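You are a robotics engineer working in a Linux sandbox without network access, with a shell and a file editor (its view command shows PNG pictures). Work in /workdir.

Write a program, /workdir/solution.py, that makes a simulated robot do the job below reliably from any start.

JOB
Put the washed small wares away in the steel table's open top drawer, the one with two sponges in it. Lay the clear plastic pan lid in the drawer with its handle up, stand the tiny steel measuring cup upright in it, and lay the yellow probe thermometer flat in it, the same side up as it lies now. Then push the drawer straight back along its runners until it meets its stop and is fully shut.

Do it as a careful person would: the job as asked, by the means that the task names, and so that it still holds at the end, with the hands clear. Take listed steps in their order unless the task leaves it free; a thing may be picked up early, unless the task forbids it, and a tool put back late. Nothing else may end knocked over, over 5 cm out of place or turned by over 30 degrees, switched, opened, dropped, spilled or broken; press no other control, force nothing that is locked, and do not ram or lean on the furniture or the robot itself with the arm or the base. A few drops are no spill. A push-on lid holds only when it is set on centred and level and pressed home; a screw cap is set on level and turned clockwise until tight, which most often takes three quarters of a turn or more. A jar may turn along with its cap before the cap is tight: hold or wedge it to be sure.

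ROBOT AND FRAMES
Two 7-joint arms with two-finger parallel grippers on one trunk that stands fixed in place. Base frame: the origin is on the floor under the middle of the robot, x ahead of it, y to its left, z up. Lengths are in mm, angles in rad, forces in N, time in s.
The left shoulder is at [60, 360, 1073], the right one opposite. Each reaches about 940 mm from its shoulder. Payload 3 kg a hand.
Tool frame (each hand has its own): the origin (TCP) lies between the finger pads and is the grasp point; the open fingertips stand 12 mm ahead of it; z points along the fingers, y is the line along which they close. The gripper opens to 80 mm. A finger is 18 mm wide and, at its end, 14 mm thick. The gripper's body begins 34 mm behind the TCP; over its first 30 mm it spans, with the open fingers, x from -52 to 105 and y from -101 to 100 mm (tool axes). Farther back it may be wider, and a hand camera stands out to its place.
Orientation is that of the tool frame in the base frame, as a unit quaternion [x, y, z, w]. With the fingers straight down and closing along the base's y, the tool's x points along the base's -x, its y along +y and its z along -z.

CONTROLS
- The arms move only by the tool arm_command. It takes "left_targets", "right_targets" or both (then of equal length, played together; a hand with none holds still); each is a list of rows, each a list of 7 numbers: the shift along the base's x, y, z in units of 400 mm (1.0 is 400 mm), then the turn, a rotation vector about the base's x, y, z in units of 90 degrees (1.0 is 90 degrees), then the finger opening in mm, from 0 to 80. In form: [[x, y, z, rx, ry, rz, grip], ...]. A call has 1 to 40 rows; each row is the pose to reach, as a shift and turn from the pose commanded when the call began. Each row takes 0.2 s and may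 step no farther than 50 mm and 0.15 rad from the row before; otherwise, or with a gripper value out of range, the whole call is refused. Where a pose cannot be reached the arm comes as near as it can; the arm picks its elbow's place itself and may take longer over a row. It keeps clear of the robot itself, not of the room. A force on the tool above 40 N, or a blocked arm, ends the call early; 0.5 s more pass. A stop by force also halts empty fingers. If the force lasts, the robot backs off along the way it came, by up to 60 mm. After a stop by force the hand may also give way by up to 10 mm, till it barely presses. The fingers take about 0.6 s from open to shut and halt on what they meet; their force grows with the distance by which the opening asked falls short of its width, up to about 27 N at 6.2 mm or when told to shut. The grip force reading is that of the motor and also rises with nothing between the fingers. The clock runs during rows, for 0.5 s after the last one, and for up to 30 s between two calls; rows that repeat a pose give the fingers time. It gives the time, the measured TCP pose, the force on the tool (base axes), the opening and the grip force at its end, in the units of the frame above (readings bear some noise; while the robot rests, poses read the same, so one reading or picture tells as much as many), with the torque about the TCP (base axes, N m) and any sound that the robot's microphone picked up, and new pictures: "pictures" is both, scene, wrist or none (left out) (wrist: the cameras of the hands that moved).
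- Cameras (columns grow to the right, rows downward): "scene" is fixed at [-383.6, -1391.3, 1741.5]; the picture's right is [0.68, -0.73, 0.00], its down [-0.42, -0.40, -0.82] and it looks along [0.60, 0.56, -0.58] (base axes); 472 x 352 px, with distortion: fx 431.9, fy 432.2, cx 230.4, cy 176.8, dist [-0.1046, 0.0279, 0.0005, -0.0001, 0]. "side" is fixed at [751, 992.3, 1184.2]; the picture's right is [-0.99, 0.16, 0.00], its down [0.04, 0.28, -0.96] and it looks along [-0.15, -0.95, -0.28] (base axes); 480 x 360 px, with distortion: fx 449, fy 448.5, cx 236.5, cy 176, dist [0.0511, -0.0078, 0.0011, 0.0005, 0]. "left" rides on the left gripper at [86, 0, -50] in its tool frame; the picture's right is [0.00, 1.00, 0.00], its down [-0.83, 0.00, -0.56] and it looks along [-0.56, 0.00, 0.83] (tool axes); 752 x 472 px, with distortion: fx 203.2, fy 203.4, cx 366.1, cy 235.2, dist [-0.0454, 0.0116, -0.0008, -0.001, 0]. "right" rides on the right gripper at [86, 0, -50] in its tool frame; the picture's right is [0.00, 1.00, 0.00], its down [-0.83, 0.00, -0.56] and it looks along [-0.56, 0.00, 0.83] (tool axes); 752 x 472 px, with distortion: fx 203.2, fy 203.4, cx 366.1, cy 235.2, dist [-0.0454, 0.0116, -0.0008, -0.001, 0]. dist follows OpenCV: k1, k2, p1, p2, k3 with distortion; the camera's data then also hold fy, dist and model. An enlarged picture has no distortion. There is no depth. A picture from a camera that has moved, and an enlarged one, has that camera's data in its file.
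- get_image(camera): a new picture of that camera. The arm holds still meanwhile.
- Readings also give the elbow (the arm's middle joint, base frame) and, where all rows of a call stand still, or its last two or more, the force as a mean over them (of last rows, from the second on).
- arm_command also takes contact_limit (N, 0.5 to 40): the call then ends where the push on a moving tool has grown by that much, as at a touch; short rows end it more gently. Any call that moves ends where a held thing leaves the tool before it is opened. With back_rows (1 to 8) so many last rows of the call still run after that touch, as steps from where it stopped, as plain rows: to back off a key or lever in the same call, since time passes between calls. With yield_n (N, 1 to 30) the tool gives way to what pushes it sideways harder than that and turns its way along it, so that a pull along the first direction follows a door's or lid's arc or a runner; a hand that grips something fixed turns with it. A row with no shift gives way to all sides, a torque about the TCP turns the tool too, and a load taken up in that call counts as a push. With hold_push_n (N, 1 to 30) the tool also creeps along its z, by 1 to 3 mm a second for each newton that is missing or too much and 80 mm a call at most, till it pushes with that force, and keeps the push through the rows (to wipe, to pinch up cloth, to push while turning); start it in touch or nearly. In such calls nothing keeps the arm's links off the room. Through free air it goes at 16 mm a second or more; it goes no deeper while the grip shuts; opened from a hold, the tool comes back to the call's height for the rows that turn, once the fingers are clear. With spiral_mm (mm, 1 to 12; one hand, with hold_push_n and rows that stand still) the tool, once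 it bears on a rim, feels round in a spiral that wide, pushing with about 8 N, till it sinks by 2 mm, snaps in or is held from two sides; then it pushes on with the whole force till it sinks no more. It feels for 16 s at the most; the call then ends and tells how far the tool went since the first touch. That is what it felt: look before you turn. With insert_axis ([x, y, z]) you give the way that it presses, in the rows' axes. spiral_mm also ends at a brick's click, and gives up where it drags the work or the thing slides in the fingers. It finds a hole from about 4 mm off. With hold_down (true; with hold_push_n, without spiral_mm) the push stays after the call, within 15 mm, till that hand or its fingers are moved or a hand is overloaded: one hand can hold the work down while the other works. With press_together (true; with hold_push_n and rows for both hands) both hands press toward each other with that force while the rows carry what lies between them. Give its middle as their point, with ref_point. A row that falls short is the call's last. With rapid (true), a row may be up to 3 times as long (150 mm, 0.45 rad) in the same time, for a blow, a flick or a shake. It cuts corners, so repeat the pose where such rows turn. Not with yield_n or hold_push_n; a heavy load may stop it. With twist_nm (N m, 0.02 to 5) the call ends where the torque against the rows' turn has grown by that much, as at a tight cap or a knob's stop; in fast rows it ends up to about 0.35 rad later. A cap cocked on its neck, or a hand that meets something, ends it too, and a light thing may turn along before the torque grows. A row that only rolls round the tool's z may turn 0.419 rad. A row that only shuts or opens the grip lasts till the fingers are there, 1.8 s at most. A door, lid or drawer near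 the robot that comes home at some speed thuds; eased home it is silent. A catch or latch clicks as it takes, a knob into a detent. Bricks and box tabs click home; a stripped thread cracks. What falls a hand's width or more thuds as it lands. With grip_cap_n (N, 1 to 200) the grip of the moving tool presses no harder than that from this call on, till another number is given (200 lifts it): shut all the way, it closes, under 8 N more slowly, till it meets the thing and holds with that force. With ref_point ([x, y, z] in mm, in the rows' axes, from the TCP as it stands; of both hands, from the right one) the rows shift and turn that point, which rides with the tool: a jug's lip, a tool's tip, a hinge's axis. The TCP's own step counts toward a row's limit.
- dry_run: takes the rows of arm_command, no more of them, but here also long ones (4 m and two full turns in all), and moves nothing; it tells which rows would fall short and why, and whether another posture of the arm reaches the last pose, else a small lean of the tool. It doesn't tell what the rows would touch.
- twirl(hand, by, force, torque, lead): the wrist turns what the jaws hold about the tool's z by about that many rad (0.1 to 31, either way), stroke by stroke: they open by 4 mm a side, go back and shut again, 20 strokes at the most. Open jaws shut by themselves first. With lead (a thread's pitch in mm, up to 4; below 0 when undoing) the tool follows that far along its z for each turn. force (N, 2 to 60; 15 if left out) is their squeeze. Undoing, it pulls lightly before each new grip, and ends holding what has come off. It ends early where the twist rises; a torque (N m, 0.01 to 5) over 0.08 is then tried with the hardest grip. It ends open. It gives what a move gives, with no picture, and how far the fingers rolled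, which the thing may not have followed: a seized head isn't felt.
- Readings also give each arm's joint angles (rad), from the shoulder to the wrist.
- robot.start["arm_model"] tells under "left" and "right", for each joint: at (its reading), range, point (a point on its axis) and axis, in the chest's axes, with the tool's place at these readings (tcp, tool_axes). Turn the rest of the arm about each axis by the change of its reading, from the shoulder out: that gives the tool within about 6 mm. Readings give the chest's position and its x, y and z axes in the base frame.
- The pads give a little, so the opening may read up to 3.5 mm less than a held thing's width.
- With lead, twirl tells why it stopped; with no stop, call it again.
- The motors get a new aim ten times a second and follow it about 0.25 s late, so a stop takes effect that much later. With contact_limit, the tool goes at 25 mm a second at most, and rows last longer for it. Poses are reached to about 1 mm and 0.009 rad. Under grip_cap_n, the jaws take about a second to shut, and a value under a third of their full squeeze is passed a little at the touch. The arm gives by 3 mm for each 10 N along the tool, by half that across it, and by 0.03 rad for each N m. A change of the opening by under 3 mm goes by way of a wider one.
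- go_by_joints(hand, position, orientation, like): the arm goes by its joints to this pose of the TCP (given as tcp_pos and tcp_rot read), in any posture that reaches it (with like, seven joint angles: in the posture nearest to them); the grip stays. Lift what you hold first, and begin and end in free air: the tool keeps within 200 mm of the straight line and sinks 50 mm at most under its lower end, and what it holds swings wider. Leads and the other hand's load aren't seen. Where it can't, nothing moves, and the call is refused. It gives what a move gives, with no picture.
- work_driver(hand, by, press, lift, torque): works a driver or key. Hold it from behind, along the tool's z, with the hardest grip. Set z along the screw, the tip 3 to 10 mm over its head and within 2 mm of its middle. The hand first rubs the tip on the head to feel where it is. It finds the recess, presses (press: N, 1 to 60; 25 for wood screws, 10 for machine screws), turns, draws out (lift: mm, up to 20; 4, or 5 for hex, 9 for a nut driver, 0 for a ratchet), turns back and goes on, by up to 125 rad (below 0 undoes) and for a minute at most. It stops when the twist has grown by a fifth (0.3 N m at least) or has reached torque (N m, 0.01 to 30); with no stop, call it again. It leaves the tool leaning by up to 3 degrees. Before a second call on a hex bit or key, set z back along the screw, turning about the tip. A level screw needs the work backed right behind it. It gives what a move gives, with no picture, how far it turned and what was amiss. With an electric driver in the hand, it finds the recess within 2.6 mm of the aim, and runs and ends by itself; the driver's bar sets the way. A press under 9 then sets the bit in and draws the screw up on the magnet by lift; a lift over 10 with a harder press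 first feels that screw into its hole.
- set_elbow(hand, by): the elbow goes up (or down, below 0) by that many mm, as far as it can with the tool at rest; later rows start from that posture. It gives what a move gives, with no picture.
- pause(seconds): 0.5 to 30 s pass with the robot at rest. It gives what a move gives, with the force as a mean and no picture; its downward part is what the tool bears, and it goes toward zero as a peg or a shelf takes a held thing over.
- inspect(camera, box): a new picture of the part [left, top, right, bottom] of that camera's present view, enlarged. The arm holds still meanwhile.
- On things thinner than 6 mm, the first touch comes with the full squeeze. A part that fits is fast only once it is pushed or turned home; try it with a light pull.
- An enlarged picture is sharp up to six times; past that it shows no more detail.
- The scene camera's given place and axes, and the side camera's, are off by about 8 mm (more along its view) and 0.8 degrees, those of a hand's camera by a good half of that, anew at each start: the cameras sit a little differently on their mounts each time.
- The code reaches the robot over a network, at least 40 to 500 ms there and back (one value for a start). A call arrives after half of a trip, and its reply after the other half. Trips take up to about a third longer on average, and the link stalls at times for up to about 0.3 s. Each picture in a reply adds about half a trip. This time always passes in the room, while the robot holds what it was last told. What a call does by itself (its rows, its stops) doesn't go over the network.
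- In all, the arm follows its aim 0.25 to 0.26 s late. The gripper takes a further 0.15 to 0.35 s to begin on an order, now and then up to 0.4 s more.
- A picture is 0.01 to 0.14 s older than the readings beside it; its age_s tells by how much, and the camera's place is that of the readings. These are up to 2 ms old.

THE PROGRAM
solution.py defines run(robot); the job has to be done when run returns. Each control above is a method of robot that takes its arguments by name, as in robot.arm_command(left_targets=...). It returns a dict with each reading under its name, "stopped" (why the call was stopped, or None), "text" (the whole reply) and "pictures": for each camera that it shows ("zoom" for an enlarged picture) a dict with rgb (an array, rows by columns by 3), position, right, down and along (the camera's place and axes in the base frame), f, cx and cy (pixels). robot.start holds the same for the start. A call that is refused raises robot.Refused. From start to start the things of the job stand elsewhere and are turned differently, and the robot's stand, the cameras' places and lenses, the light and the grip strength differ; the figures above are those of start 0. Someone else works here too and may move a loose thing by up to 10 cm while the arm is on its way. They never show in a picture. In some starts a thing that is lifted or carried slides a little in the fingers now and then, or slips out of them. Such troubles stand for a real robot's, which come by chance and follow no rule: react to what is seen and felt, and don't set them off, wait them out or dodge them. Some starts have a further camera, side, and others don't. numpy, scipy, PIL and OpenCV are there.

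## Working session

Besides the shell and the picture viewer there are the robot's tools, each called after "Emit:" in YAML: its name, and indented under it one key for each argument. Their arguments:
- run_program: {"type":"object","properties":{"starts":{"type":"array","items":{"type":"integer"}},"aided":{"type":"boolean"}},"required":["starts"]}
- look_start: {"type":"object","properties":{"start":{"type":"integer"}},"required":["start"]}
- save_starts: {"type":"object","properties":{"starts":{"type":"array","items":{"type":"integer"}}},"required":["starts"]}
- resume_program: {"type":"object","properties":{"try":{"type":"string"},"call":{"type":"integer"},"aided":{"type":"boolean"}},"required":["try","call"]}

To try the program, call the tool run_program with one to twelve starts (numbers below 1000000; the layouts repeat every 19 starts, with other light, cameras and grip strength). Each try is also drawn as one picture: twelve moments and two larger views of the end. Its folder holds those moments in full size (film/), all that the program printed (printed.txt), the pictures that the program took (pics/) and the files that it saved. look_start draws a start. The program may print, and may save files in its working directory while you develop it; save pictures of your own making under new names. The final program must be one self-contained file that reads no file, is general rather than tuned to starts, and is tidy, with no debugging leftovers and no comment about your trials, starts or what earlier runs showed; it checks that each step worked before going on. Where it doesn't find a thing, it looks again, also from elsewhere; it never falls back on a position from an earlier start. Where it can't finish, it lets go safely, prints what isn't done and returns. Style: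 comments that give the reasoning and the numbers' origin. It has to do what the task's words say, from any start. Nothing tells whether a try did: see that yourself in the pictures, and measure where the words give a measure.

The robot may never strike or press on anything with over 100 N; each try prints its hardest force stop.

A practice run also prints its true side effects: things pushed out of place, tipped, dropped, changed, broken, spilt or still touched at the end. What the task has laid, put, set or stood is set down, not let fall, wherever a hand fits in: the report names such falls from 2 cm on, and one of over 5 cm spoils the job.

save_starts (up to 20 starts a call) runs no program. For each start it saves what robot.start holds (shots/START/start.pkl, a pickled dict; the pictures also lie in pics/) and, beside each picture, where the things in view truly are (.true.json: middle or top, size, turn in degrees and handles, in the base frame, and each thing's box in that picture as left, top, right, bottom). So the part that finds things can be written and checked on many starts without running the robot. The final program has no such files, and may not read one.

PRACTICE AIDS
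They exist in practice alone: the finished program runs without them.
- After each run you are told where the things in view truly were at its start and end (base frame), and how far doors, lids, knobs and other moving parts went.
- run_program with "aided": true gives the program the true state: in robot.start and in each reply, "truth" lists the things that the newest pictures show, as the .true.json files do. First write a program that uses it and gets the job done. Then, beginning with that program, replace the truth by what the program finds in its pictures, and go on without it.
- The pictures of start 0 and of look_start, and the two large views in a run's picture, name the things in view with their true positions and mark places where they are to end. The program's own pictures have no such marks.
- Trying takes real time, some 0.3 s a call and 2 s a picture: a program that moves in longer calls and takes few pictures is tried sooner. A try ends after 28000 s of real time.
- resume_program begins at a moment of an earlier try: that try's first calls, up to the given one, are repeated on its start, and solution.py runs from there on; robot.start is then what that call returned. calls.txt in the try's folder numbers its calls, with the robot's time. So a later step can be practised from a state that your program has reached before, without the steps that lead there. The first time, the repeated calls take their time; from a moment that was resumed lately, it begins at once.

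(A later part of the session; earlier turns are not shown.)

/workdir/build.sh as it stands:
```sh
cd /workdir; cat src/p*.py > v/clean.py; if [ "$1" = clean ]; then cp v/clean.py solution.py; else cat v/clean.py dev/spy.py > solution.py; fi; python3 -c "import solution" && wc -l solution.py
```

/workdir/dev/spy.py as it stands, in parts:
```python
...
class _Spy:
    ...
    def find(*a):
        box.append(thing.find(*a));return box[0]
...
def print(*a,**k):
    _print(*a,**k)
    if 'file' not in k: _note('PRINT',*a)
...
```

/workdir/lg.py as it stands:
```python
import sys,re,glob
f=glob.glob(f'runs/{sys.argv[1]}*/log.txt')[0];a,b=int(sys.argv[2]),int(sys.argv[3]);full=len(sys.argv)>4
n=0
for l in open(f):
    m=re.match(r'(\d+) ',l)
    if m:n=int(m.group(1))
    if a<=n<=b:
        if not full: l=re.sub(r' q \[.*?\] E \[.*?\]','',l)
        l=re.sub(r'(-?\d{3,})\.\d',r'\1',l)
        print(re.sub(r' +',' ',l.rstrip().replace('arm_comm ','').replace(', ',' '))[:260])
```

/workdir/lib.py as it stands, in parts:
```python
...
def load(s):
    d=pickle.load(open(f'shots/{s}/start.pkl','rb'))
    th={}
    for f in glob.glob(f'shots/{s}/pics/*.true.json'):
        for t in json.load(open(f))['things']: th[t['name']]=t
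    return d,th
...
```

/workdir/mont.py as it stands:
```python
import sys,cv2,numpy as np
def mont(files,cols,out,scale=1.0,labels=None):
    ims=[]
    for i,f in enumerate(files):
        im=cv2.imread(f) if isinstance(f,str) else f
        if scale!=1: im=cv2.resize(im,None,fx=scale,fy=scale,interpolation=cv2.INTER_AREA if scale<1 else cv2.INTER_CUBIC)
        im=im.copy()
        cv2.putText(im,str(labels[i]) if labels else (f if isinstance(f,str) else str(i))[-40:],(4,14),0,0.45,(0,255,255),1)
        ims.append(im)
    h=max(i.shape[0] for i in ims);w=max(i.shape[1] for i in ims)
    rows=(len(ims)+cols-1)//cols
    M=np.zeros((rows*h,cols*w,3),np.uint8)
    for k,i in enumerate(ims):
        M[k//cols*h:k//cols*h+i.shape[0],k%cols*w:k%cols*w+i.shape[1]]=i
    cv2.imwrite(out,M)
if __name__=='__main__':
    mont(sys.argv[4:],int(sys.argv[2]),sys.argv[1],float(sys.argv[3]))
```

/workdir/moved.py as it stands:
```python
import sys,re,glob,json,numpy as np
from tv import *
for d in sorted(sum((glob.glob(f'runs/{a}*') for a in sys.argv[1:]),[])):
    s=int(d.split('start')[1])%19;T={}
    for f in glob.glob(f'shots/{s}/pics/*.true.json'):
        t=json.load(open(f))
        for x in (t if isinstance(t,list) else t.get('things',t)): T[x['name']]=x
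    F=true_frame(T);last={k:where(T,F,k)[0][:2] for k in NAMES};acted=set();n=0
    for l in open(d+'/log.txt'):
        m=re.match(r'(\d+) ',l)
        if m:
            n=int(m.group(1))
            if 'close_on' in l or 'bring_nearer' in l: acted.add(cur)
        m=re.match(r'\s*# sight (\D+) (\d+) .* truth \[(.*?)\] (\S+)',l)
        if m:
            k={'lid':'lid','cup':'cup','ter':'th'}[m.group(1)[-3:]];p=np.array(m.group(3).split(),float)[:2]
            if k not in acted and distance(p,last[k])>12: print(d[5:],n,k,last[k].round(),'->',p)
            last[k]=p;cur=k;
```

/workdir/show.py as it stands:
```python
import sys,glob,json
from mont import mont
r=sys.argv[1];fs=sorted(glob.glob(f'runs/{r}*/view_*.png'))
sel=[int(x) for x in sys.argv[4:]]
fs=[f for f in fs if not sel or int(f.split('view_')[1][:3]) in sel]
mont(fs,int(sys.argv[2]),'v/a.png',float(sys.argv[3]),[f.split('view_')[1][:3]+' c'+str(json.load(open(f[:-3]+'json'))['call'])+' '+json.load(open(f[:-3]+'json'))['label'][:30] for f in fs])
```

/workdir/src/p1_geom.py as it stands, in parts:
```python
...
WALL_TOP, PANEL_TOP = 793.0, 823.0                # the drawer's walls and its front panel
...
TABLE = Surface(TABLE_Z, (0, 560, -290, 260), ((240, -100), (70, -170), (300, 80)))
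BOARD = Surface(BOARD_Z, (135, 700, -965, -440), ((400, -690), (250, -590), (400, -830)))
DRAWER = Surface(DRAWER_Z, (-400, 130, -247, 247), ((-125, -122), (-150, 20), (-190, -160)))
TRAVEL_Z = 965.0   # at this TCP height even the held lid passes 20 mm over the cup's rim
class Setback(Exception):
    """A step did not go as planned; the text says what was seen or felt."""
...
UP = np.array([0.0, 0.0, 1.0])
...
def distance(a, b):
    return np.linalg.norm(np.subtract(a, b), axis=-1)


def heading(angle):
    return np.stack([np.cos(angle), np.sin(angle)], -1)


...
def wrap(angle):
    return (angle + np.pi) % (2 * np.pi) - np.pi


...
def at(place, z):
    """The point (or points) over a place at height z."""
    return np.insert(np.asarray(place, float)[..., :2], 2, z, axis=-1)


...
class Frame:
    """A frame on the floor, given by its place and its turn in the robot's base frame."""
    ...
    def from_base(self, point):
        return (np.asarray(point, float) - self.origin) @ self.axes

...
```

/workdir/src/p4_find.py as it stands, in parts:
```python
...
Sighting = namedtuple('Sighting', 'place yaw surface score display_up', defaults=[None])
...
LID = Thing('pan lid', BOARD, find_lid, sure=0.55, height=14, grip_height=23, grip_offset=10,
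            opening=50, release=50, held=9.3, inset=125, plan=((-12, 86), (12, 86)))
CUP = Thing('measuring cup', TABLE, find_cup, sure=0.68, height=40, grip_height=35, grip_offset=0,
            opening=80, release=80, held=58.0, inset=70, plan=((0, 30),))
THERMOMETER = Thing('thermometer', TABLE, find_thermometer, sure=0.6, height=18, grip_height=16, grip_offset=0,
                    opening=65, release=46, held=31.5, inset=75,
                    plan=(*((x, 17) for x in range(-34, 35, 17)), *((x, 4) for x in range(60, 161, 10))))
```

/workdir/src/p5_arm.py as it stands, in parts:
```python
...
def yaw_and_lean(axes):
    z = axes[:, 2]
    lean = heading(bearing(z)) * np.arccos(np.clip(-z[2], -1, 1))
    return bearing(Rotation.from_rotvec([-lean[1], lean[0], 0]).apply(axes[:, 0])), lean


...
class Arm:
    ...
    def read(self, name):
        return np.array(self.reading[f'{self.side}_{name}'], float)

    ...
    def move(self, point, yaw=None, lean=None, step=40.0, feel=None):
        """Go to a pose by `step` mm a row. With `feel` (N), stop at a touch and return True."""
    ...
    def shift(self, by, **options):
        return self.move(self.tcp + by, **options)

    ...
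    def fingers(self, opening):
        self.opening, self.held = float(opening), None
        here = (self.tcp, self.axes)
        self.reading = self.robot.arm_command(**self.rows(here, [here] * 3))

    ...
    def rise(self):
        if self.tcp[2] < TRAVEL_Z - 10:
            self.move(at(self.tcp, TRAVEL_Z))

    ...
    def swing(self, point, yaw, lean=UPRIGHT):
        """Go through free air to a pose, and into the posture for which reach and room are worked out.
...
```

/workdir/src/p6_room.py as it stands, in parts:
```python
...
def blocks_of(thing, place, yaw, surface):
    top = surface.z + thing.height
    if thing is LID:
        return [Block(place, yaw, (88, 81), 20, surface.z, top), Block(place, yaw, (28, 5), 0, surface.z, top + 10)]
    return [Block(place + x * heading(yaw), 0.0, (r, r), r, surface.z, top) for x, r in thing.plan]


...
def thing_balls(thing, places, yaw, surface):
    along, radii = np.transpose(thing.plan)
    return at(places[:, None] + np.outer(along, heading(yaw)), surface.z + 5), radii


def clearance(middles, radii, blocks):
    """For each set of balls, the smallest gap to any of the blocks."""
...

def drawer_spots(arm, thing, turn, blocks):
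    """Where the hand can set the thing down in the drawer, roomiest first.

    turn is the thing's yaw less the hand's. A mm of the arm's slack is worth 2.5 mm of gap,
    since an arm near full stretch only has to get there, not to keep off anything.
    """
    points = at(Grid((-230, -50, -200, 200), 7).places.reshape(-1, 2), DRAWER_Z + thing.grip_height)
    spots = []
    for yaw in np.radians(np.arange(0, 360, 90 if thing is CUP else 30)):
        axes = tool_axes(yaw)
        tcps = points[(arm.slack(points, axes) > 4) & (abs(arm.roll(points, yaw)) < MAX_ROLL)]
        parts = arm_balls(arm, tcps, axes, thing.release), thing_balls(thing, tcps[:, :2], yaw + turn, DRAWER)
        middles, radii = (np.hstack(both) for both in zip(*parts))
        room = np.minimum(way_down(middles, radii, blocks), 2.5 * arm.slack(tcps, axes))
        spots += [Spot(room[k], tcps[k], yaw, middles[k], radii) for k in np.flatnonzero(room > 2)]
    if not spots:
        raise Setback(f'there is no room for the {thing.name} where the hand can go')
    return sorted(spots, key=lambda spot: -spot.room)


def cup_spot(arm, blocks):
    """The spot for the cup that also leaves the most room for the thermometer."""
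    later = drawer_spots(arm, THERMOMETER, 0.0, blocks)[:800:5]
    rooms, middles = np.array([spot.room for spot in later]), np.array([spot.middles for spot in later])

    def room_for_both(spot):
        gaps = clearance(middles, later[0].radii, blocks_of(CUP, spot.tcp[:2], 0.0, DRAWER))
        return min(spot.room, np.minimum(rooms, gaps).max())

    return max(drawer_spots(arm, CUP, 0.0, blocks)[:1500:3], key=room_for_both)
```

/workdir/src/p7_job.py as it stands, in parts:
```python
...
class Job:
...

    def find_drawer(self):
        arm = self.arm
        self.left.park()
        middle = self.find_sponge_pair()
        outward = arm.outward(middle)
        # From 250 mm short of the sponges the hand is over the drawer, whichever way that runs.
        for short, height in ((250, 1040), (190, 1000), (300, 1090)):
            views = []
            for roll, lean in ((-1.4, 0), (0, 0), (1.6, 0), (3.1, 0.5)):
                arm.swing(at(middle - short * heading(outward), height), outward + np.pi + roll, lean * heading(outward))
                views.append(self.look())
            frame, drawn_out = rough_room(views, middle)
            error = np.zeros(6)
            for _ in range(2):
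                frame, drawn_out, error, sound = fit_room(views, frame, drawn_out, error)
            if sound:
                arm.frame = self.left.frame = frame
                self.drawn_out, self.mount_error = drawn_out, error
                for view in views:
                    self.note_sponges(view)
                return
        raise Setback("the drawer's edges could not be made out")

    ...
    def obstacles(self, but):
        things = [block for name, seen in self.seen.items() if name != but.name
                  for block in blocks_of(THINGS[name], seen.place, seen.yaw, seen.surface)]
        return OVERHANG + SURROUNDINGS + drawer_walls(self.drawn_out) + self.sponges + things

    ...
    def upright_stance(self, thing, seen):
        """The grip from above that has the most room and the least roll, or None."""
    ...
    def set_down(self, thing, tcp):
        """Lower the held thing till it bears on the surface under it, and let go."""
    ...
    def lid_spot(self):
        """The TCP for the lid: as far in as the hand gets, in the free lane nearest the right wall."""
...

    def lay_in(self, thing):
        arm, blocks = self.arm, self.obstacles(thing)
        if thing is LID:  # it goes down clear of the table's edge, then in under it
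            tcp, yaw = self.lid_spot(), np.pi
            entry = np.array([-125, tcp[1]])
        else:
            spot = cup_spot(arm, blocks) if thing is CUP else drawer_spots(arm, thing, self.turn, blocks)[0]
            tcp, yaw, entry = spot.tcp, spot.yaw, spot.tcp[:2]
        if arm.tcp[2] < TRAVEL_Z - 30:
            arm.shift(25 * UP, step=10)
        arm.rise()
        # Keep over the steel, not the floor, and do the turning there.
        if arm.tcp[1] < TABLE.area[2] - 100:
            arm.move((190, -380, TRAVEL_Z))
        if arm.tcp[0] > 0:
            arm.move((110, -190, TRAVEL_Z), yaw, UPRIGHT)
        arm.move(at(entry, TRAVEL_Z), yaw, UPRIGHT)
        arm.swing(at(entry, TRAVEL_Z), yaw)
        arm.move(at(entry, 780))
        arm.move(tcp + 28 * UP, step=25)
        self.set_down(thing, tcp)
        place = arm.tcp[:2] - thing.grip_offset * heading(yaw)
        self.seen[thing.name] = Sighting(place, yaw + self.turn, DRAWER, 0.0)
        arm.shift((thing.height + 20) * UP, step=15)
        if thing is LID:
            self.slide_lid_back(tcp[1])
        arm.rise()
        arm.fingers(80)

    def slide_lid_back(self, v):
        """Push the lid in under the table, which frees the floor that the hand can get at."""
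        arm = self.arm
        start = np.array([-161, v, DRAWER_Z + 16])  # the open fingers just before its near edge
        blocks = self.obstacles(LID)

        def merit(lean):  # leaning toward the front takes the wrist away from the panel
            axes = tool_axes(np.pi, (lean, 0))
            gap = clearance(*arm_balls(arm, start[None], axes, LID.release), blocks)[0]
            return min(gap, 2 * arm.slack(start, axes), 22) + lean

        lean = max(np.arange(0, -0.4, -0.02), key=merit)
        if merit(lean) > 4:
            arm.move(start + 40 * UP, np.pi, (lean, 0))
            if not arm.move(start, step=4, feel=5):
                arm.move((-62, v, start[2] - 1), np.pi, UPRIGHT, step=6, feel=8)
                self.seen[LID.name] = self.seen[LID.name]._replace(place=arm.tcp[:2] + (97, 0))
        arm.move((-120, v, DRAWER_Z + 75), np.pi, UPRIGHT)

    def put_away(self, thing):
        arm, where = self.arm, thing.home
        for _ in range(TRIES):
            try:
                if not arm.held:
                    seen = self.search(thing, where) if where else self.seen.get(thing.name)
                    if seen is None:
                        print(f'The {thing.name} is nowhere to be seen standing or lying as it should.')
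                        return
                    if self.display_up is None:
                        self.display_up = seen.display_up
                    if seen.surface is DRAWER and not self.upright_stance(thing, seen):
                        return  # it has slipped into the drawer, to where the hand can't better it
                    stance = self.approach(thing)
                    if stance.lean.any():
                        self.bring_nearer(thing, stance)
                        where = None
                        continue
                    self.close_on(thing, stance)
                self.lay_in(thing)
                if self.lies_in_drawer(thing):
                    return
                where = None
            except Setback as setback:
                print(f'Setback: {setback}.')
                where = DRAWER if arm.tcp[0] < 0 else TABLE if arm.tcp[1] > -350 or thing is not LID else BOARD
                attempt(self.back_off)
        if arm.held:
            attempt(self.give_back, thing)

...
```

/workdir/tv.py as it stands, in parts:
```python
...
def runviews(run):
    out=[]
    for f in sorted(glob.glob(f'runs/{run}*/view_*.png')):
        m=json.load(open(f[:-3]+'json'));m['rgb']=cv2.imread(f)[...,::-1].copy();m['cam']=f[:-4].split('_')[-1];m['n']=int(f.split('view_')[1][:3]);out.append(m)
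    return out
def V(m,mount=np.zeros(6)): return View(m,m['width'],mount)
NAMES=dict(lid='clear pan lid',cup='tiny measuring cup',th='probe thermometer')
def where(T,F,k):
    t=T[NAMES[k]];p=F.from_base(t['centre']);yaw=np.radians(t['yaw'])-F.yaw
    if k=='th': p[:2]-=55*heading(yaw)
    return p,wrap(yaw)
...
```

```bash
cd /workdir && python3 lg.py 009_start16 14 34 | cut -c1-170; cat runs/009_start16/printed.txt | tail -5 | cut -c1-300
```

```text
14 39.1 r fetch [466 -993 973] F [0.5 -0.2 -2.1] w 9.5 24.1
 # truth lid [ 397. -819. 961.] 114 tilt 0 [949 973]
 # width 9.5
15 42.4 r place [636 -525 976] F [-0.4 0.2 -0.6] w 9.5 24.4
16 44.9 r place [735 -369 975] F [-0.9 0.0 -0.3] w 9.5 23.3
17 49.8 r place [592 -121 959] F [0.7 0.4 -1.9] w 9.5 24.0
18 52.5 go_by_jo r raise_elbow<place [593 -120 959] F [0.4 0.1 0.4] w 0.3 19.6 heard: thud
19 53.4 r place [593 -120 959] F [1.1 0.5 -1.1] w 0.3 19.2 stopped in row 1 (right hand): the held thing left the tool; the commanded pose is now the measured one
 # truth lid [-113. -127. 636.] 0 tilt 0 [624 648]
20 56.4 r place [634 -162 694] F [-0.3 0.2 0.5] w 0.3 18.5
21 57.5 r place [637 -161 660] F [0.1 0.0 0.4] w 0.3 18.6
22 60.8 r place [637 -161 640] F [-0.9 0.2 0.5] w 0.3 19.1 stopped in row 11 (right hand): TOUCH
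 # lid set [ -65.99173516 -1208597026 640 ] [-0.77781746 -0.49497475 0.5 ] 0.3
 # truth lid [-113. -127. 636.] 0 tilt 0 [624 648]
23 62.6 r fingers<place [637 -161 640] F [0.2 0.0 0.4] w 49.6 0.1
24 63.7 r shift<place [636 -161 669] F [-0.9 0.3 1.3] w 49.6 0.0
 # truth lid [-111. -135. 636.] -3 tilt 0 [624 648]
 # lean (np.float64(18.93184011316764) np.float64(-0.26))
25 65.2 r [569 -95.2 680] F [0.0 0.4 0.6] w 49.6 0.0
26 68.2 r [569 -94.5 642] F [0.3 -0.5 1.5] w 49.3 0.0 stopped in row 10 (right hand): TOUCH
27 72.8 r [639 -163 640] F [-0.5 -0.4 -0.1] w 49.7 0.0
 # push [ -62.52691193 -1218094501 640 ] [-0.07071068 -0.6363961 -0.1 ]
28 74.0 r [598 -125 701] F [0.1 -0.1 0.2] w 79.8 0.0
 # truth lid [-108. -135. 636.] -2 tilt 0 [624 648]
29 76.0 r [593 -122 959] F [-0.2 0.0 -0.8] w 79.8 0.0
 # truth cup [ 190. -100. 900.] 44 tilt 0 [880 920]
30 77.1 r fetch [594 -122 988] F [-0.1 1.2 -1.5] w 79.8 0.1
31 79.7 r fetch [830 -323 1024] F [0.0 -0.7 0.3] w 79.8 0.0
32 81.1 r fetch [832 -325 950] F [0.2 -0.1 0.5] w 79.8 0.1
 # truth cup [ 190. -100. 900.] 44 tilt 0 [880 920]
33 83.6 r fetch [833 -329 914] F [-0.4 0.5 0.3] w 79.8 0.1
 # cup down None [ 2.33345238 -1.06066017 -0.2 ]
34 85.3 r fingers<fetch [833 -329 914] F [0.2 -1.1 0.1] w 58.7 23.4
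 # width 58.7
lost late lid
```

```bash
cd /workdir && python3 - <<'E'
p='/workdir/src/p7_job.py';s=open(p).read()
a=s.index('    def lay_in(self, thing):');b=s.index('    def slide_lid_back')
s=s[:a]+'''    def lay_in(self, thing):
        arm, blocks = self.arm, self.obstacles(thing)
        if thing is LID:  # it goes down clear of the table's edge, then in under it
            tcp, yaw = self.lid_spot(), np.pi
            entry = np.array([-125, tcp[1]])
        else:
            spot = cup_spot(arm, blocks) if thing is CUP else drawer_spots(arm, thing, self.turn, blocks)[0]
            tcp, yaw, entry = spot.tcp, spot.yaw, spot.tcp[:2]
        if arm.tcp[2] < TRAVEL_Z - 30:
            arm.shift(45 * UP, step=12)
        if arm.tcp[2] < WALL_TOP and abs(wrap(yaw_and_lean(arm.axes)[0] - yaw)) < 0.4:
            arm.move(tcp + 45 * UP, yaw, step=20)  # it is in the drawer already, and need not turn much
        else:
            arm.rise()
            if arm.tcp[1] < TABLE.area[2]:  # by way of the table, so as not to hold it over the floor
                arm.swing((150, -230, TRAVEL_Z), yaw)
            arm.swing(at(entry, TRAVEL_Z), yaw)
            arm.move(at(entry, 780))
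        arm.move(tcp + 28 * UP, step=25)
        self.set_down(thing, tcp)
        place = arm.tcp[:2] - thing.grip_offset * heading(yaw)
        self.seen[thing.name] = Sighting(place, yaw + self.turn, DRAWER, 0.0)
        arm.shift((thing.height + 20) * UP, step=15)
        if thing is LID:
            self.slide_lid_back(tcp[1])
        arm.rise()
        arm.fingers(80)

'''+s[b:]
s=s.replace('''                    if seen.surface is DRAWER and not self.upright_stance(thing, seen):
                        return  # it has slipped into the drawer, to where the hand can't better it
''','''                    if seen.surface is DRAWER and self.may_stay(thing, seen):
                        return
''')
s=s.replace('''    def put_away(self, thing):''','''    def may_stay(self, thing, seen):
        """Whether a thing that has slipped into the drawer is best left where it lies."""
        if not self.upright_stance(thing, seen):
            return True
        blocks = self.obstacles(thing)
        if thing is LID or clearance(*thing_balls(thing, seen.place[None], seen.yaw, DRAWER), blocks)[0] < 0:
            return False
        blocks += blocks_of(thing, seen.place, seen.yaw, DRAWER)
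        return thing is THERMOMETER or all(
            spots and spots[0].room > 8 for spots in (free_spots(self.arm, THERMOMETER, turn, blocks) for turn in (0, np.pi)))

    def put_away(self, thing):''')
s=s.replace('''            spot = cup_spot(arm, blocks) if thing is CUP else drawer_spots(arm, thing, self.turn, blocks)[0]
''','''            spot = best_spot(arm, thing, self.turn, blocks)
''')
open(p,'w').write(s)
p='/workdir/src/p6_room.py';s=open(p).read()
s=s.replace('def drawer_spots(','def free_spots(')
s=s.replace('''    if not spots:
        raise Setback(f'there is no room for the {thing.name} where the hand can go')
    return sorted''','''    return sorted''')
a=s.index('def cup_spot')
s=s[:a]+'''def best_spot(arm, thing, turn, blocks):
    """The roomiest spot; for the cup, the one that also leaves the most room for the thermometer."""
    spots = free_spots(arm, thing, turn, blocks)
    if not spots:
        raise Setback(f'there is no room for the {thing.name} where the hand can go')
    later = free_spots(arm, THERMOMETER, 0.0, blocks)[:800:5] if thing is CUP else []
    if not later:
        return spots[0]
    rooms, middles = np.array([spot.room for spot in later]), np.array([spot.middles for spot in later])

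    def room_for_both(spot):
        gaps = clearance(middles, later[0].radii, blocks_of(CUP, spot.tcp[:2], 0.0, DRAWER))
        return min(spot.room, np.minimum(rooms, gaps).max())

    return max(spots[:1500:3], key=room_for_both)
'''
open(p,'w').write(s)
E
sh build.sh
```

```text
1195 solution.py
```

Emit:
run_program:
  starts: [57,58,59,60,61,62,63,64,65,66]
  aided: true

```text
start 57: the program ran to its end; ended at 225 s after 100 calls; force stops 0; side effects: none; picture: runs/014_start57/film.png
truly, at the start (base frame, mm): clear pan lid middle [391.0, -1013.0, 852.0], turned 147.0 degrees; landing table top drawer tray top [606.0, -171.0, 625.0], turned -135.0 degrees; tiny measuring cup middle [718.0, -640.0, 900.0], turned 152.0 degrees; probe thermometer middle [820.0, -530.0, 889.0], turned 133.0 degrees; landing table top drawer middle [535.0, -100.0, 685.0], slid to 330.0 (shut 0.0, open 440.0)
truly, at the end (base frame, mm): clear pan lid middle [800.0, -537.0, 636.0], turned 135.0 degrees; tiny measuring cup middle [811.0, -359.0, 644.0], turned 92.0 degrees; probe thermometer middle [657.0, -366.0, 633.0], turned 164.0 degrees; landing table top drawer middle [768.0, -333.0, 685.0], slid to -0.0 (shut 0.0, open 440.0); sponge middle [792.0, -254.0, 641.0]
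truly, parts that move: landing table top drawer slides from 0 (shut) to 440 (open) mm: 330 at the start, -0 to 330 on the way, -0 at the end; sanitizer pail bail turns from 0 (shut) to 220 (open) degrees: -0 at the start, -0 to -0 on the way, -0 at the end; landing table middle drawer slides from 0 (shut) to 440 (open) mm: -0 at the start, -0 to -0 on the way, -0 at the end; suds pail bail turns from 0 (shut) to 220 (open) degrees: -0 at the start, -0 to -0 on the way, -0 at the end
Done: all three are in the drawer, and it is shut.

start 58: the program ran to its end; ended at 182 s after 87 calls; force stops 0; side effects: none; picture: runs/014_start58/film.png
truly, at the start (base frame, mm): clear pan lid middle [495.0, -812.0, 852.0], turned -54.0 degrees; landing table top drawer tray top [606.0, -171.0, 625.0], turned -135.0 degrees; tiny measuring cup middle [719.0, -608.0, 900.0], turned -89.0 degrees; probe thermometer middle [750.0, -281.0, 889.0], turned -133.0 degrees; landing table top drawer middle [535.0, -100.0, 685.0], slid to 330.0 (shut 0.0, open 440.0)
truly, at the end (base frame, mm): clear pan lid middle [800.0, -537.0, 636.0], turned -45.0 degrees; tiny measuring cup middle [806.0, -366.0, 644.0], turned -149.0 degrees; probe thermometer middle [647.0, -378.0, 633.0], turned 164.0 degrees; landing table top drawer middle [768.0, -333.0, 685.0], slid to -0.0 (shut 0.0, open 440.0); pot brush middle [1017.0, 11.0, 902.0], turned -132.0 degrees; sponge middle [792.0, -254.0, 641.0]
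truly, parts that move: landing table top drawer slides from 0 (shut) to 440 (open) mm: 330 at the start, -0 to 330 on the way, -0 at the end; sanitizer pail bail turns from 0 (shut) to 220 (open) degrees: -0 at the start, -0 to -0 on the way, -0 at the end; landing table middle drawer slides from 0 (shut) to 440 (open) mm: -0 at the start, -0 to -0 on the way, -0 at the end; suds pail bail turns from 0 (shut) to 220 (open) degrees: -0 at the start, -0 to -0 on the way, -0 at the end
Done: all three are in the drawer, and it is shut.

start 59: the program ran to its end; ended at 199 s after 86 calls; force stops 0; side effects: none; picture: runs/014_start59/film.png
truly, at the start (base frame, mm): clear pan lid middle [382.0, -841.0, 852.0], turned 87.0 degrees; landing table top drawer tray top [748.0, -30.0, 625.0], turned -135.0 degrees; tiny measuring cup middle [835.0, -425.0, 900.0], turned 119.0 degrees; probe thermometer middle [779.0, -176.0, 889.0], turned 72.0 degrees; landing table top drawer middle [676.0, 41.0, 685.0], slid to 330.0 (shut 0.0, open 440.0)
truly, at the end (base frame, mm): clear pan lid middle [942.0, -396.0, 636.0], turned 135.0 degrees; tiny measuring cup middle [923.0, -229.0, 644.0], turned 29.0 degrees; probe thermometer middle [784.0, -256.0, 633.0], turned 166.0 degrees; landing table top drawer middle [910.0, -192.0, 685.0], slid to -0.0 (shut 0.0, open 440.0); sponge middle [933.0, -113.0, 641.0]
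truly, parts that move: landing table top drawer slides from 0 (shut) to 440 (open) mm: 330 at the start, -0 to 330 on the way, -0 at the end; sanitizer pail bail turns from 0 (shut) to 220 (open) degrees: -0 at the start, -0 to -0 on the way, -0 at the end; landing table middle drawer slides from 0 (shut) to 440 (open) mm: -0 at the start, -0 to -0 on the way, -0 at the end
Done: all three are in the drawer, and it is shut.

start 60: the program ran to its end; ended at 233 s after 112 calls; force stops 0; side effects: none; picture: runs/014_start60/film.png
truly, at the start (base frame, mm): clear pan lid middle [342.0, -839.0, 852.0], turned 43.0 degrees; landing table top drawer tray top [677.0, -101.0, 625.0], turned -135.0 degrees; tiny measuring cup middle [838.0, -556.0, 900.0], turned -128.0 degrees; probe thermometer middle [914.0, -391.0, 889.0], turned 7.0 degrees; landing table top drawer middle [606.0, -29.0, 685.0], slid to 330.0 (shut 0.0, open 440.0)
truly, at the end (base frame, mm): clear pan lid middle [868.0, -470.0, 636.0], turned -45.0 degrees; tiny measuring cup middle [868.0, -298.0, 644.0], turned 143.0 degrees; probe thermometer middle [719.0, -323.0, 633.0], turned 166.0 degrees; landing table top drawer middle [839.0, -263.0, 685.0], slid to -0.0 (shut 0.0, open 440.0); sponge middle [863.0, -184.0, 641.0]
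truly, parts that move: landing table top drawer slides from 0 (shut) to 440 (open) mm: 330 at the start, -0 to 330 on the way, -0 at the end; sanitizer pail bail turns from 0 (shut) to 220 (open) degrees: -0 at the start, -0 to -0 on the way, -0 at the end; landing table middle drawer slides from 0 (shut) to 440 (open) mm: -0 at the start, -0 to -0 on the way, -0 at the end; suds pail bail turns from 0 (shut) to 220 (open) degrees: -0 at the start, -0 to -0 on the way, -0 at the end
Done: all three are in the drawer, and it is shut.

start 61: the program ran to its end; ended at 228 s after 102 calls; force stops 0; side effects: none; picture: runs/014_start61/film.png
truly, at the start (base frame, mm): clear pan lid middle [547.0, -967.0, 852.0], turned 9.0 degrees; landing table top drawer tray top [748.0, -101.0, 625.0], turned -135.0 degrees; tiny measuring cup middle [722.0, -230.0, 900.0], turned 6.0 degrees; probe thermometer middle [921.0, -248.0, 889.0], turned -91.0 degrees; landing table top drawer middle [676.0, -29.0, 685.0], slid to 330.0 (shut 0.0, open 440.0)
truly, at the end (base frame, mm): clear pan lid middle [940.0, -467.0, 636.0], turned -45.0 degrees; tiny measuring cup middle [954.0, -292.0, 644.0], turned -88.0 degrees; probe thermometer middle [794.0, -303.0, 633.0], turned 165.0 degrees; landing table top drawer middle [910.0, -262.0, 685.0], slid to -0.0 (shut 0.0, open 440.0); sponge middle [933.0, -184.0, 641.0]; pot brush middle [1171.0, 69.0, 902.0], turned -132.0 degrees
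truly, parts that move: landing table top drawer slides from 0 (shut) to 440 (open) mm: 330 at the start, -0 to 330 on the way, -0 at the end; sanitizer pail bail turns from 0 (shut) to 220 (open) degrees: -0 at the start, -0 to -0 on the way, -0 at the end; landing table middle drawer slides from 0 (shut) to 440 (open) mm: -0 at the start, -0 to -0 on the way, -0 at the end; suds pail bail turns from 0 (shut) to 220 (open) degrees: -0 at the start, -0 to -0 on the way, -0 at the end
Done: all three are in the drawer, and it is shut.

start 62: the program ran to its end; ended at 255 s after 124 calls; force stops 0; side effects: none; picture: runs/014_start62/film.png
truly, at the start (base frame, mm): clear pan lid middle [564.0, -1056.0, 852.0], turned 110.0 degrees; landing table top drawer tray top [712.0, -65.0, 625.0], turned -135.0 degrees; tiny measuring cup middle [991.0, -373.0, 900.0], turned -98.0 degrees; probe thermometer middle [903.0, -191.0, 889.0], turned 92.0 degrees; landing table top drawer middle [641.0, 6.0, 685.0], slid to 330.0 (shut 0.0, open 440.0)
truly, at the end (base frame, mm): clear pan lid middle [906.0, -434.0, 636.0], turned 135.0 degrees; tiny measuring cup middle [909.0, -264.0, 644.0], turned 177.0 degrees; probe thermometer middle [758.0, -289.0, 633.0], turned 165.0 degrees; landing table top drawer middle [874.0, -227.0, 685.0], slid to -0.0 (shut 0.0, open 440.0); sponge middle [898.0, -148.0, 641.0]
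truly, parts that move: landing table top drawer slides from 0 (shut) to 440 (open) mm: 330 at the start, -0 to 330 on the way, -0 at the end; sanitizer pail bail turns from 0 (shut) to 220 (open) degrees: -0 at the start, -0 to -0 on the way, -0 at the end; landing table middle drawer slides from 0 (shut) to 440 (open) mm: -0 at the start, -0 to -0 on the way, -0 at the end; suds pail bail turns from 0 (shut) to 220 (open) degrees: -0 at the start, -0 to -0 on the way, -0 at the end
Done: all three are in the drawer, and it is shut.

start 63: the program ran to its end; ended at 190 s after 98 calls; force stops 0; side effects: none; picture: runs/014_start63/film.png
truly, at the start (base frame, mm): clear pan lid middle [547.0, -955.0, 852.0], turned -143.0 degrees; landing table top drawer tray top [748.0, -101.0, 625.0], turned -135.0 degrees; tiny measuring cup middle [945.0, -448.0, 900.0], turned 87.0 degrees; probe thermometer middle [781.0, -303.0, 889.0], turned 45.0 degrees; landing table top drawer middle [676.0, -29.0, 685.0], slid to 330.0 (shut 0.0, open 440.0)
truly, at the end (base frame, mm): clear pan lid middle [943.0, -467.0, 636.0], turned 135.0 degrees; tiny measuring cup middle [885.0, -259.0, 644.0], turned 87.0 degrees; probe thermometer middle [824.0, -299.0, 633.0], turned 105.0 degrees; landing table top drawer middle [910.0, -263.0, 685.0], slid to -0.0 (shut 0.0, open 440.0); pot brush middle [1143.0, 97.0, 902.0], turned -132.0 degrees; sponge middle [933.0, -184.0, 641.0]
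truly, parts that move: landing table top drawer slides from 0 (shut) to 440 (open) mm: 330 at the start, -0 to 330 on the way, -0 at the end; sanitizer pail bail turns from 0 (shut) to 220 (open) degrees: -0 at the start, -0 to -0 on the way, -0 at the end; landing table middle drawer slides from 0 (shut) to 440 (open) mm: -0 at the start, -0 to -0 on the way, -0 at the end; suds pail bail turns from 0 (shut) to 220 (open) degrees: -0 at the start, -0 to -0 on the way, -0 at the end
Done: all three are in the drawer, and it is shut.

start 64: the program ran to its end; ended at 193 s after 88 calls; force stops 0; side effects: none; picture: runs/014_start64/film.png
truly, at the start (base frame, mm): clear pan lid middle [485.0, -950.0, 852.0], turned -137.0 degrees; landing table top drawer tray top [712.0, -136.0, 625.0], turned -135.0 degrees; tiny measuring cup middle [739.0, -442.0, 900.0], turned 0.0 degrees; probe thermometer middle [829.0, -304.0, 889.0], turned -35.0 degrees; landing table top drawer middle [641.0, -65.0, 685.0], slid to 330.0 (shut 0.0, open 440.0)
truly, at the end (base frame, mm): clear pan lid middle [905.0, -502.0, 636.0], turned 135.0 degrees; tiny measuring cup middle [917.0, -326.0, 644.0], turned -90.0 degrees; probe thermometer middle [762.0, -346.0, 633.0], turned 167.0 degrees; landing table top drawer middle [874.0, -298.0, 685.0], slid to -0.0 (shut 0.0, open 440.0); sponge middle [898.0, -219.0, 641.0]
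truly, parts that move: landing table top drawer slides from 0 (shut) to 440 (open) mm: 330 at the start, -0 to 330 on the way, -0 at the end; sanitizer pail bail turns from 0 (shut) to 220 (open) degrees: -0 at the start, -0 to -0 on the way, -0 at the end; landing table middle drawer slides from 0 (shut) to 440 (open) mm: -0 at the start, -0 to -0 on the way, -0 at the end
Done: all three are in the drawer, and it is shut.

start 65: the program ran to its end; ended at 213 s after 112 calls; force stops 0; side effects: none; picture: runs/014_start65/film.png
truly, at the start (base frame, mm): clear pan lid middle [632.0, -677.0, 852.0], turned -29.0 degrees; landing table top drawer tray top [818.0, 112.0, 625.0], turned -135.0 degrees; tiny measuring cup middle [903.0, -230.0, 900.0], turned 16.0 degrees; probe thermometer middle [900.0, -11.0, 889.0], turned 79.0 degrees; landing table top drawer middle [747.0, 183.0, 685.0], slid to 330.0 (shut 0.0, open 440.0)
truly, at the end (base frame, mm): clear pan lid middle [1016.0, -253.0, 636.0], turned -45.0 degrees; tiny measuring cup middle [831.0, -152.0, 644.0], turned -162.0 degrees; probe thermometer middle [869.0, -115.0, 633.0], turned 135.0 degrees; landing table top drawer middle [980.0, -50.0, 685.0], slid to -0.0 (shut 0.0, open 440.0); pot brush middle [1212.0, 311.0, 902.0], turned -132.0 degrees; sponge middle [1004.0, 29.0, 641.0]
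truly, parts that move: landing table top drawer slides from 0 (shut) to 440 (open) mm: 330 at the start, -0 to 330 on the way, -0 at the end; sanitizer pail bail turns from 0 (shut) to 220 (open) degrees: -0 at the start, -0 to -0 on the way, -0 at the end; landing table middle drawer slides from 0 (shut) to 440 (open) mm: -0 at the start, -0 to -0 on the way, -0 at the end
Done: all three are in the drawer, and it is shut.

start 66: the program ran to its end; ended at 180 s after 88 calls; force stops 0; side effects: none; picture: runs/014_start66/film.png
truly, at the start (base frame, mm): clear pan lid middle [463.0, -897.0, 852.0], turned -24.0 degrees; landing table top drawer tray top [677.0, -101.0, 625.0], turned -135.0 degrees; tiny measuring cup middle [644.0, -422.0, 900.0], turned -91.0 degrees; probe thermometer middle [775.0, -229.0, 889.0], turned -103.0 degrees; landing table top drawer middle [606.0, -29.0, 685.0], slid to 330.0 (shut 0.0, open 440.0)
truly, at the end (base frame, mm): clear pan lid middle [866.0, -473.0, 636.0], turned -45.0 degrees; tiny measuring cup middle [861.0, -302.0, 644.0], turned 179.0 degrees; probe thermometer middle [714.0, -316.0, 633.0], turned 165.0 degrees; landing table top drawer middle [839.0, -263.0, 685.0], slid to -0.0 (shut 0.0, open 440.0); sponge middle [863.0, -184.0, 641.0]
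truly, parts that move: landing table top drawer slides from 0 (shut) to 440 (open) mm: 330 at the start, -0 to 330 on the way, -0 at the end; sanitizer pail bail turns from 0 (shut) to 220 (open) degrees: -0 at the start, -0 to -0 on the way, -0 at the end; landing table middle drawer slides from 0 (shut) to 440 (open) mm: -0 at the start, -0 to -0 on the way, -0 at the end
Done: all three are in the drawer, and it is shut.
```

```bash
cd /workdir; python3 rep.py 014; python3 moved.py 014; python3 lg.py 014_start57 18 30 f | cut -c1-170
```

```text
== 014_start57 329.9 lid840:0.74 lid625:0.87 cup880:0.80 ter880:0.79 cup625:0.84 ter625:0.93
  81 thermometer 625 [inf inf] 0 0.00 None NONE truth [-138. -76. 633.] -151 tilt 0
== 014_start58 329.9 lid840:0.73 lid625:0.83 cup880:0.82 ter880:0.80 cup625:0.89 ter625:0.96
== 014_start59 329.5 lid840:0.68 lid625:0.59 cup880:0.79 ter880:0.88 cup625:0.91 ter625:0.93
  82 push_to<shut_drawer<attempt [736.7, -18.5, 704.6] w0.1: heard: thud
== 014_start60 330.2 lid840:0.73 lid625:0.83 cup880:0.81 ter880:0.75 cup625:0.88 ter625:0.95
  93 thermometer 625 [inf inf] 0 0.00 None NONE truth [-128. -100. 633.] -149 tilt 0
== 014_start61 329.9 lid840:0.67 lid625:0.85 cup880:0.68 ter880:0.68 cup625:0.83 ter625:0.96
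  35 measuring cup 880 [ -3. -37.] 0 0.68 None OK truth [ 43. -110. 900.] 51 tilt 0
== 014_start62 330.0 lid840:0.73 lid625:0.57 cup880:0.78 ter880:0.91 cup625:0.91 ter625:0.96
== 014_start63 330.3 lid840:0.72 lid625:0.56 cup880:0.79 ter880:0.90 cup625:0.89 ter625:0.95
  94 push_to<shut_drawer<attempt [736.2, -89.1, 705.6] w0.0: heard: thud
== 014_start64 330.3 lid840:0.73 lid625:0.82 cup880:0.83 ter880:0.81 cup625:0.87 ter625:0.95
  69 thermometer 625 [inf inf] 0 0.00 None NONE truth [-131. -85. 633.] -148 tilt 0
== 014_start65 329.9 lid840:0.73 lid625:0.80 cup880:0.81 ter880:0.85 cup625:0.95 ter625:0.95
  93 thermometer 625 [inf inf] 0 0.00 None NONE truth [-111. -124. 633.] 180 tilt 0
== 014_start66 330.6 lid840:0.72 lid625:0.85 cup880:0.77 ter880:0.75 cup625:0.86 ter625:0.95
  34 measuring cup 880 [ 171. -253.] 0 0.63 None NONE truth [ 173. -251. 900.] -46 tilt 0
18 39.9 r lay_in [381 -1007 908] F [0.0 0.0 -0.9] w 9.3 38.9 q [-1.09 0.71 -0.02 1.44 0.02 0.99 -0.55] E [182 -600 1257]
19 41.0 r rise<lay_in [382 -1008 966] F [1.2 -0.7 -0.7] w 9.3 38.6 q [-1.09 0.65 -0.03 1.4 0.02 1.1 -0.55] E [179 -586 1273]
20 43.7 go_by_jo r swing<lay_in [571 -460 965] F [-0.8 -1.0 -0.5] w 9.3 38.6 q [-0.23 0.06 0.04 2.29 -0.01 0.79 0.6] E [159 -379 1381]
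21 45.8 go_by_jo r swing<lay_in [453 -189 965] F [-0.3 0.0 0.2] w 9.3 39.1 q [0.41 -0.19 0.0 2.59 -0.0 0.75 1.2] E [78.4 -351 1400]
22 47.5 r lay_in [453 -190 781] F [-1.6 -0.7 -0.3] w 9.3 39.3 q [0.4 0.33 0.01 2.6 -0.02 0.21 1.21] E [227 -290 1344]
23 49.3 r lay_in [496 -231 674] F [0.1 0.6 -0.4] w 9.3 39.4 q [0.28 0.7 0.0 2.4 -0.03 0.05 1.09] E [316 -281 1261]
24 53.3 r set_down<lay_in [494 -230 647] F [-0.1 0.4 -1.5] w 9.3 38.8 q [0.29 0.78 -0.0 2.35 -0.02 0.01 1.09] E [328 -282 1238] stopped in row 16 (right hand): TOUCH
25 55.5 r fingers<set_down<lay_in [494 -230 647] F [-0.1 0.1 0.0] w 49.3 0.1 q [0.29 0.78 -0.0 2.35 -0.02 0.01 1.09] E [328 -282 1238]
26 56.9 r lay_in [494 -230 681] F [-0.8 -0.6 -1.2] w 49.3 0.0 q [0.29 0.68 0.0 2.41 -0.02 0.06 1.09] E [313 -288 1267]
27 58.2 r slide_lid_back<lay_in [428 -164 681] F [0.0 1.0 -0.2] w 49.3 0.0 q [-0.01 0.69 0.37 2.46 0.08 0.15 1.0] E [319 -330 1266]
28 61.3 r slide_lid_back<lay_in [427 -164 641] F [-0.1 0.3 -0.8] w 49.3 0.1 q [0.02 0.82 0.33 2.4 0.07 0.09 0.98] E [345 -325 1230]
29 66.0 r slide_lid_back<lay_in [498 -234 639] F [-0.5 0.9 -0.8] w 49.3 0.1 q [0.28 0.81 0.0 2.33 0.04 -0.0 1.02] E [332 -282 1232]
30 67.3 r slide_lid_back<lay_in [456 -193 698] F [0.5 -0.1 -0.1] w 49.3 0.0 q [0.42 0.6 -0.01 2.51 0.1 0.03 1.11] E [282 -258 1290]
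```

```bash
cd /workdir && python3 lg.py 014_start61 33 48 | cut -c1-130; python3 - <<'E'
import json,glob
for f in sorted(glob.glob('/workdir/runs/014_start61/view_*.json')):
    m=json.load(open(f))
    if 34<m['call']<39: print(f,m['call'])
E
python3 show.py 014_start61 2 1 12 13
```

```text
33 71.5 r fingers<lay_in [598 -122 965] F [-0.4 -0.1 0.1] w 80.1 0.1
 # sight pan lid 625 [ 34. -123.] 0 0.85 None OK truth [ 35. -123. 636.] 0 tilt 0
35 79.9 go_by_jo r swing<look_over<search [697 -362 1060] F [-0.7 -0.1 -0.1] w 80.1 0.1
 # sight measuring cup 880 [ -3. -37.] 0 0.68 None OK truth [ 43. -110. 900.] 51 tilt 0
 # sight thermometer 880 [155. 59.] -47 0.91 True OK truth [158. 58. 889.] -46 tilt 0
37 84.5 go_by_jo r swing<approach [740 -145 1025] F [0.1 -0.8 0.8] w 80.1 0.1
 # sight measuring cup 880 [ 42. -108.] 0 0.93 None OK truth [ 43. -110. 900.] 51 tilt 0
39 86.9 go_by_jo r swing<approach [722 -227 1024] F [-0.2 0.6 -0.1] w 80.1 0.1
 # sight measuring cup 880 [ 42. -108.] 0 0.88 None OK truth [ 43. -110. 900.] 51 tilt 0
41 89.0 r approach [723 -228 953] F [-0.3 0.7 -0.5] w 80.1 0.1
 # sight measuring cup 880 [ 44. -105.] 0 0.81 None OK truth [ 43. -110. 900.] 51 tilt 0
43 92.1 r close_on [724 -227 916] F [-0.2 -0.4 0.4] w 80.1 0.0
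44 93.9 r fingers<grip<close_on [724 -227 916] F [0.2 0.2 -0.2] w 58.0 37.7
45 97.6 r lay_in [725 -226 961] F [-0.4 0.4 -0.8] w 58.0 37.7
46 101 go_by_jo r swing<lay_in [722 -61.0 965] F [-0.4 0.0 -0.4] w 57.2 34.7
47 103 r lay_in [722 -61.4 780] F [-0.3 1.1 -0.6] w 57.2 34.4
48 104 r lay_in [722 -61.0 686] F [0.4 -0.6 -0.4] w 57.2 35.0
/workdir/runs/014_start61/view_012_right.json 36
/workdir/runs/014_start61/view_013_right.json 38
```

View /workdir/v/a.png

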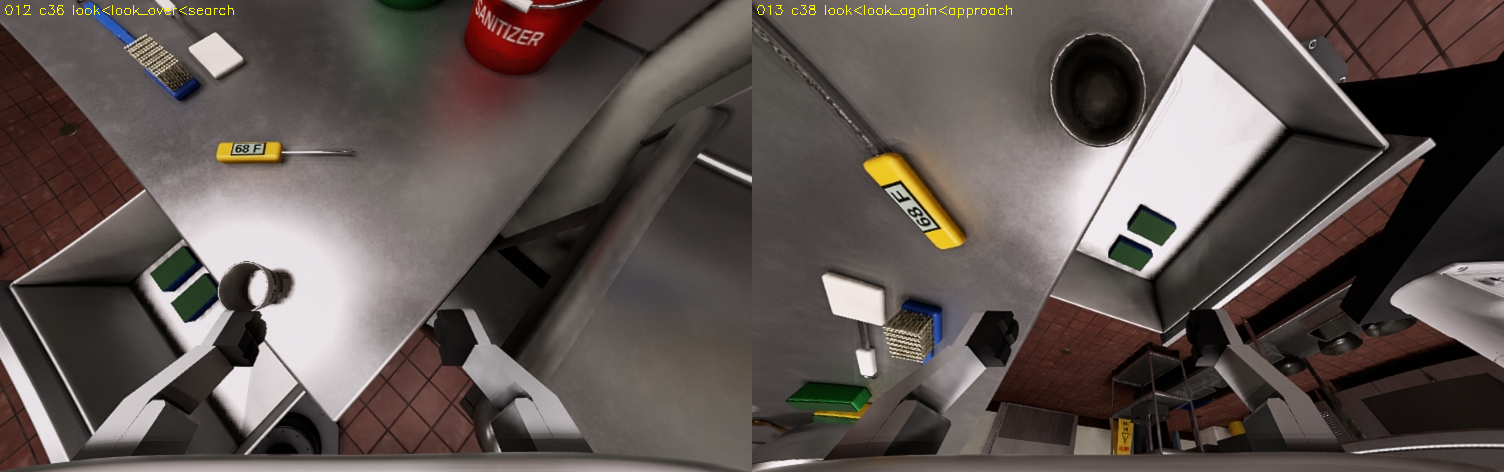

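```bash
cd /workdir && cat >> tv.py <<'E'
import re
def logged(run):
    d=glob.glob(f'runs/{run}*')[0];l=[x for x in open(d+'/log.txt') if '# fit' in x][-1]
    n=[float(x) for x in re.findall(r'-?\d+\.?\d*',l)]
    return runviews(run),Frame(n[0],n[1],np.radians(n[3])),np.r_[n[5:8],np.radians(n[8:11])]
E
cat > t22.py <<'E'
from tv import *
k=sys.argv[1];th=dict(lid=LID,cup=CUP,th=THERMOMETER)[k];neg=[];pos=[]
for d in sorted(sum((glob.glob(f'runs/{a}*') for a in sys.argv[2:]),[])):
    run=d[5:];ms,F,e=logged(run)
    for m in ms:
        if m['cam']!='right' or 'look' not in m['label'] or 'find_drawer' in m['label'] or 'approach' in m['label'] or NAMES[k] not in m['truth']: continue
        t=F.from_base(m['tcp']);S=DRAWER if t[0]<-40 and t[2]<1000 else TABLE if t[1]>-470 else BOARD
        if k!='lid' and S is BOARD: continue
        p,y=where(m['truth'],F,k);r=th.find(V(m,e),F,S,S.area)
        ok=distance(r.place,p[:2])<12 and abs(p[2]-S.z)<30
        (pos if ok else neg).append((round(float(r.score),2),run,m['n'],int(S.z),r.place.round().tolist(),p.round().tolist()))
print(len(pos),len(neg));print('neg',*sorted(neg)[::-1][:10],sep='\n');print('pos',*sorted(pos)[:8],sep='\n')
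E
(timeout 550 python3 t22.py lid 012 013 014 > v/lid.txt &) ; timeout 550 python3 t22.py cup 011 012 013 014; sleep 100; cat v/lid.txt
```

```text
200 78
neg
(0.7, '013_start48', 19, 880, [-6.0, -36.0], [-154.0, -17.0, 644.0])
(0.69, '012_start43', 31, 880, [-4.0, -37.0], [-153.0, -69.0, 644.0])
(0.69, '012_start40', 16, 880, [-5.0, -34.0], [-81.0, 10.0, 644.0])
(0.68, '014_start61', 17, 880, [-4.0, -36.0], [-79.0, 11.0, 644.0])
(0.68, '014_start61', 12, 880, [-3.0, -37.0], [43.0, -110.0, 900.0])
(0.65, '014_start65', 19, 880, [0.0, -39.0], [-167.0, -177.0, 644.0])
(0.65, '013_start49', 19, 880, [0.0, -46.0], [-175.0, -171.0, 644.0])
(0.64, '014_start59', 16, 880, [-3.0, -45.0], [-96.0, -18.0, 644.0])
(0.63, '012_start46', 19, 880, [-1.0, -46.0], [-181.0, -176.0, 644.0])
(0.61, '014_start61', 20, 880, [-3.0, 56.0], [-79.0, 11.0, 644.0])
pos
(0.63, '014_start66', 12, 880, [171.0, -253.0], [173.0, -251.0, 900.0])
(0.68, '012_start47', 12, 880, [170.0, -252.0], [173.0, -251.0, 900.0])
(0.76, '012_start43', 24, 880, [326.0, -119.0], [324.0, -120.0, 900.0])
(0.76, '012_start44', 12, 880, [357.0, -106.0], [354.0, -105.0, 900.0])
(0.77, '012_start40', 12, 880, [305.0, -219.0], [310.0, -218.0, 900.0])
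(0.77, '012_start42', 23, 625, [-82.0, 3.0], [-80.0, 3.0, 644.0])
(0.77, '012_start42', 26, 625, [-82.0, 3.0], [-80.0, 3.0, 644.0])
(0.77, '013_start55', 12, 880, [392.0, -101.0], [391.0, -100.0, 900.0])
```

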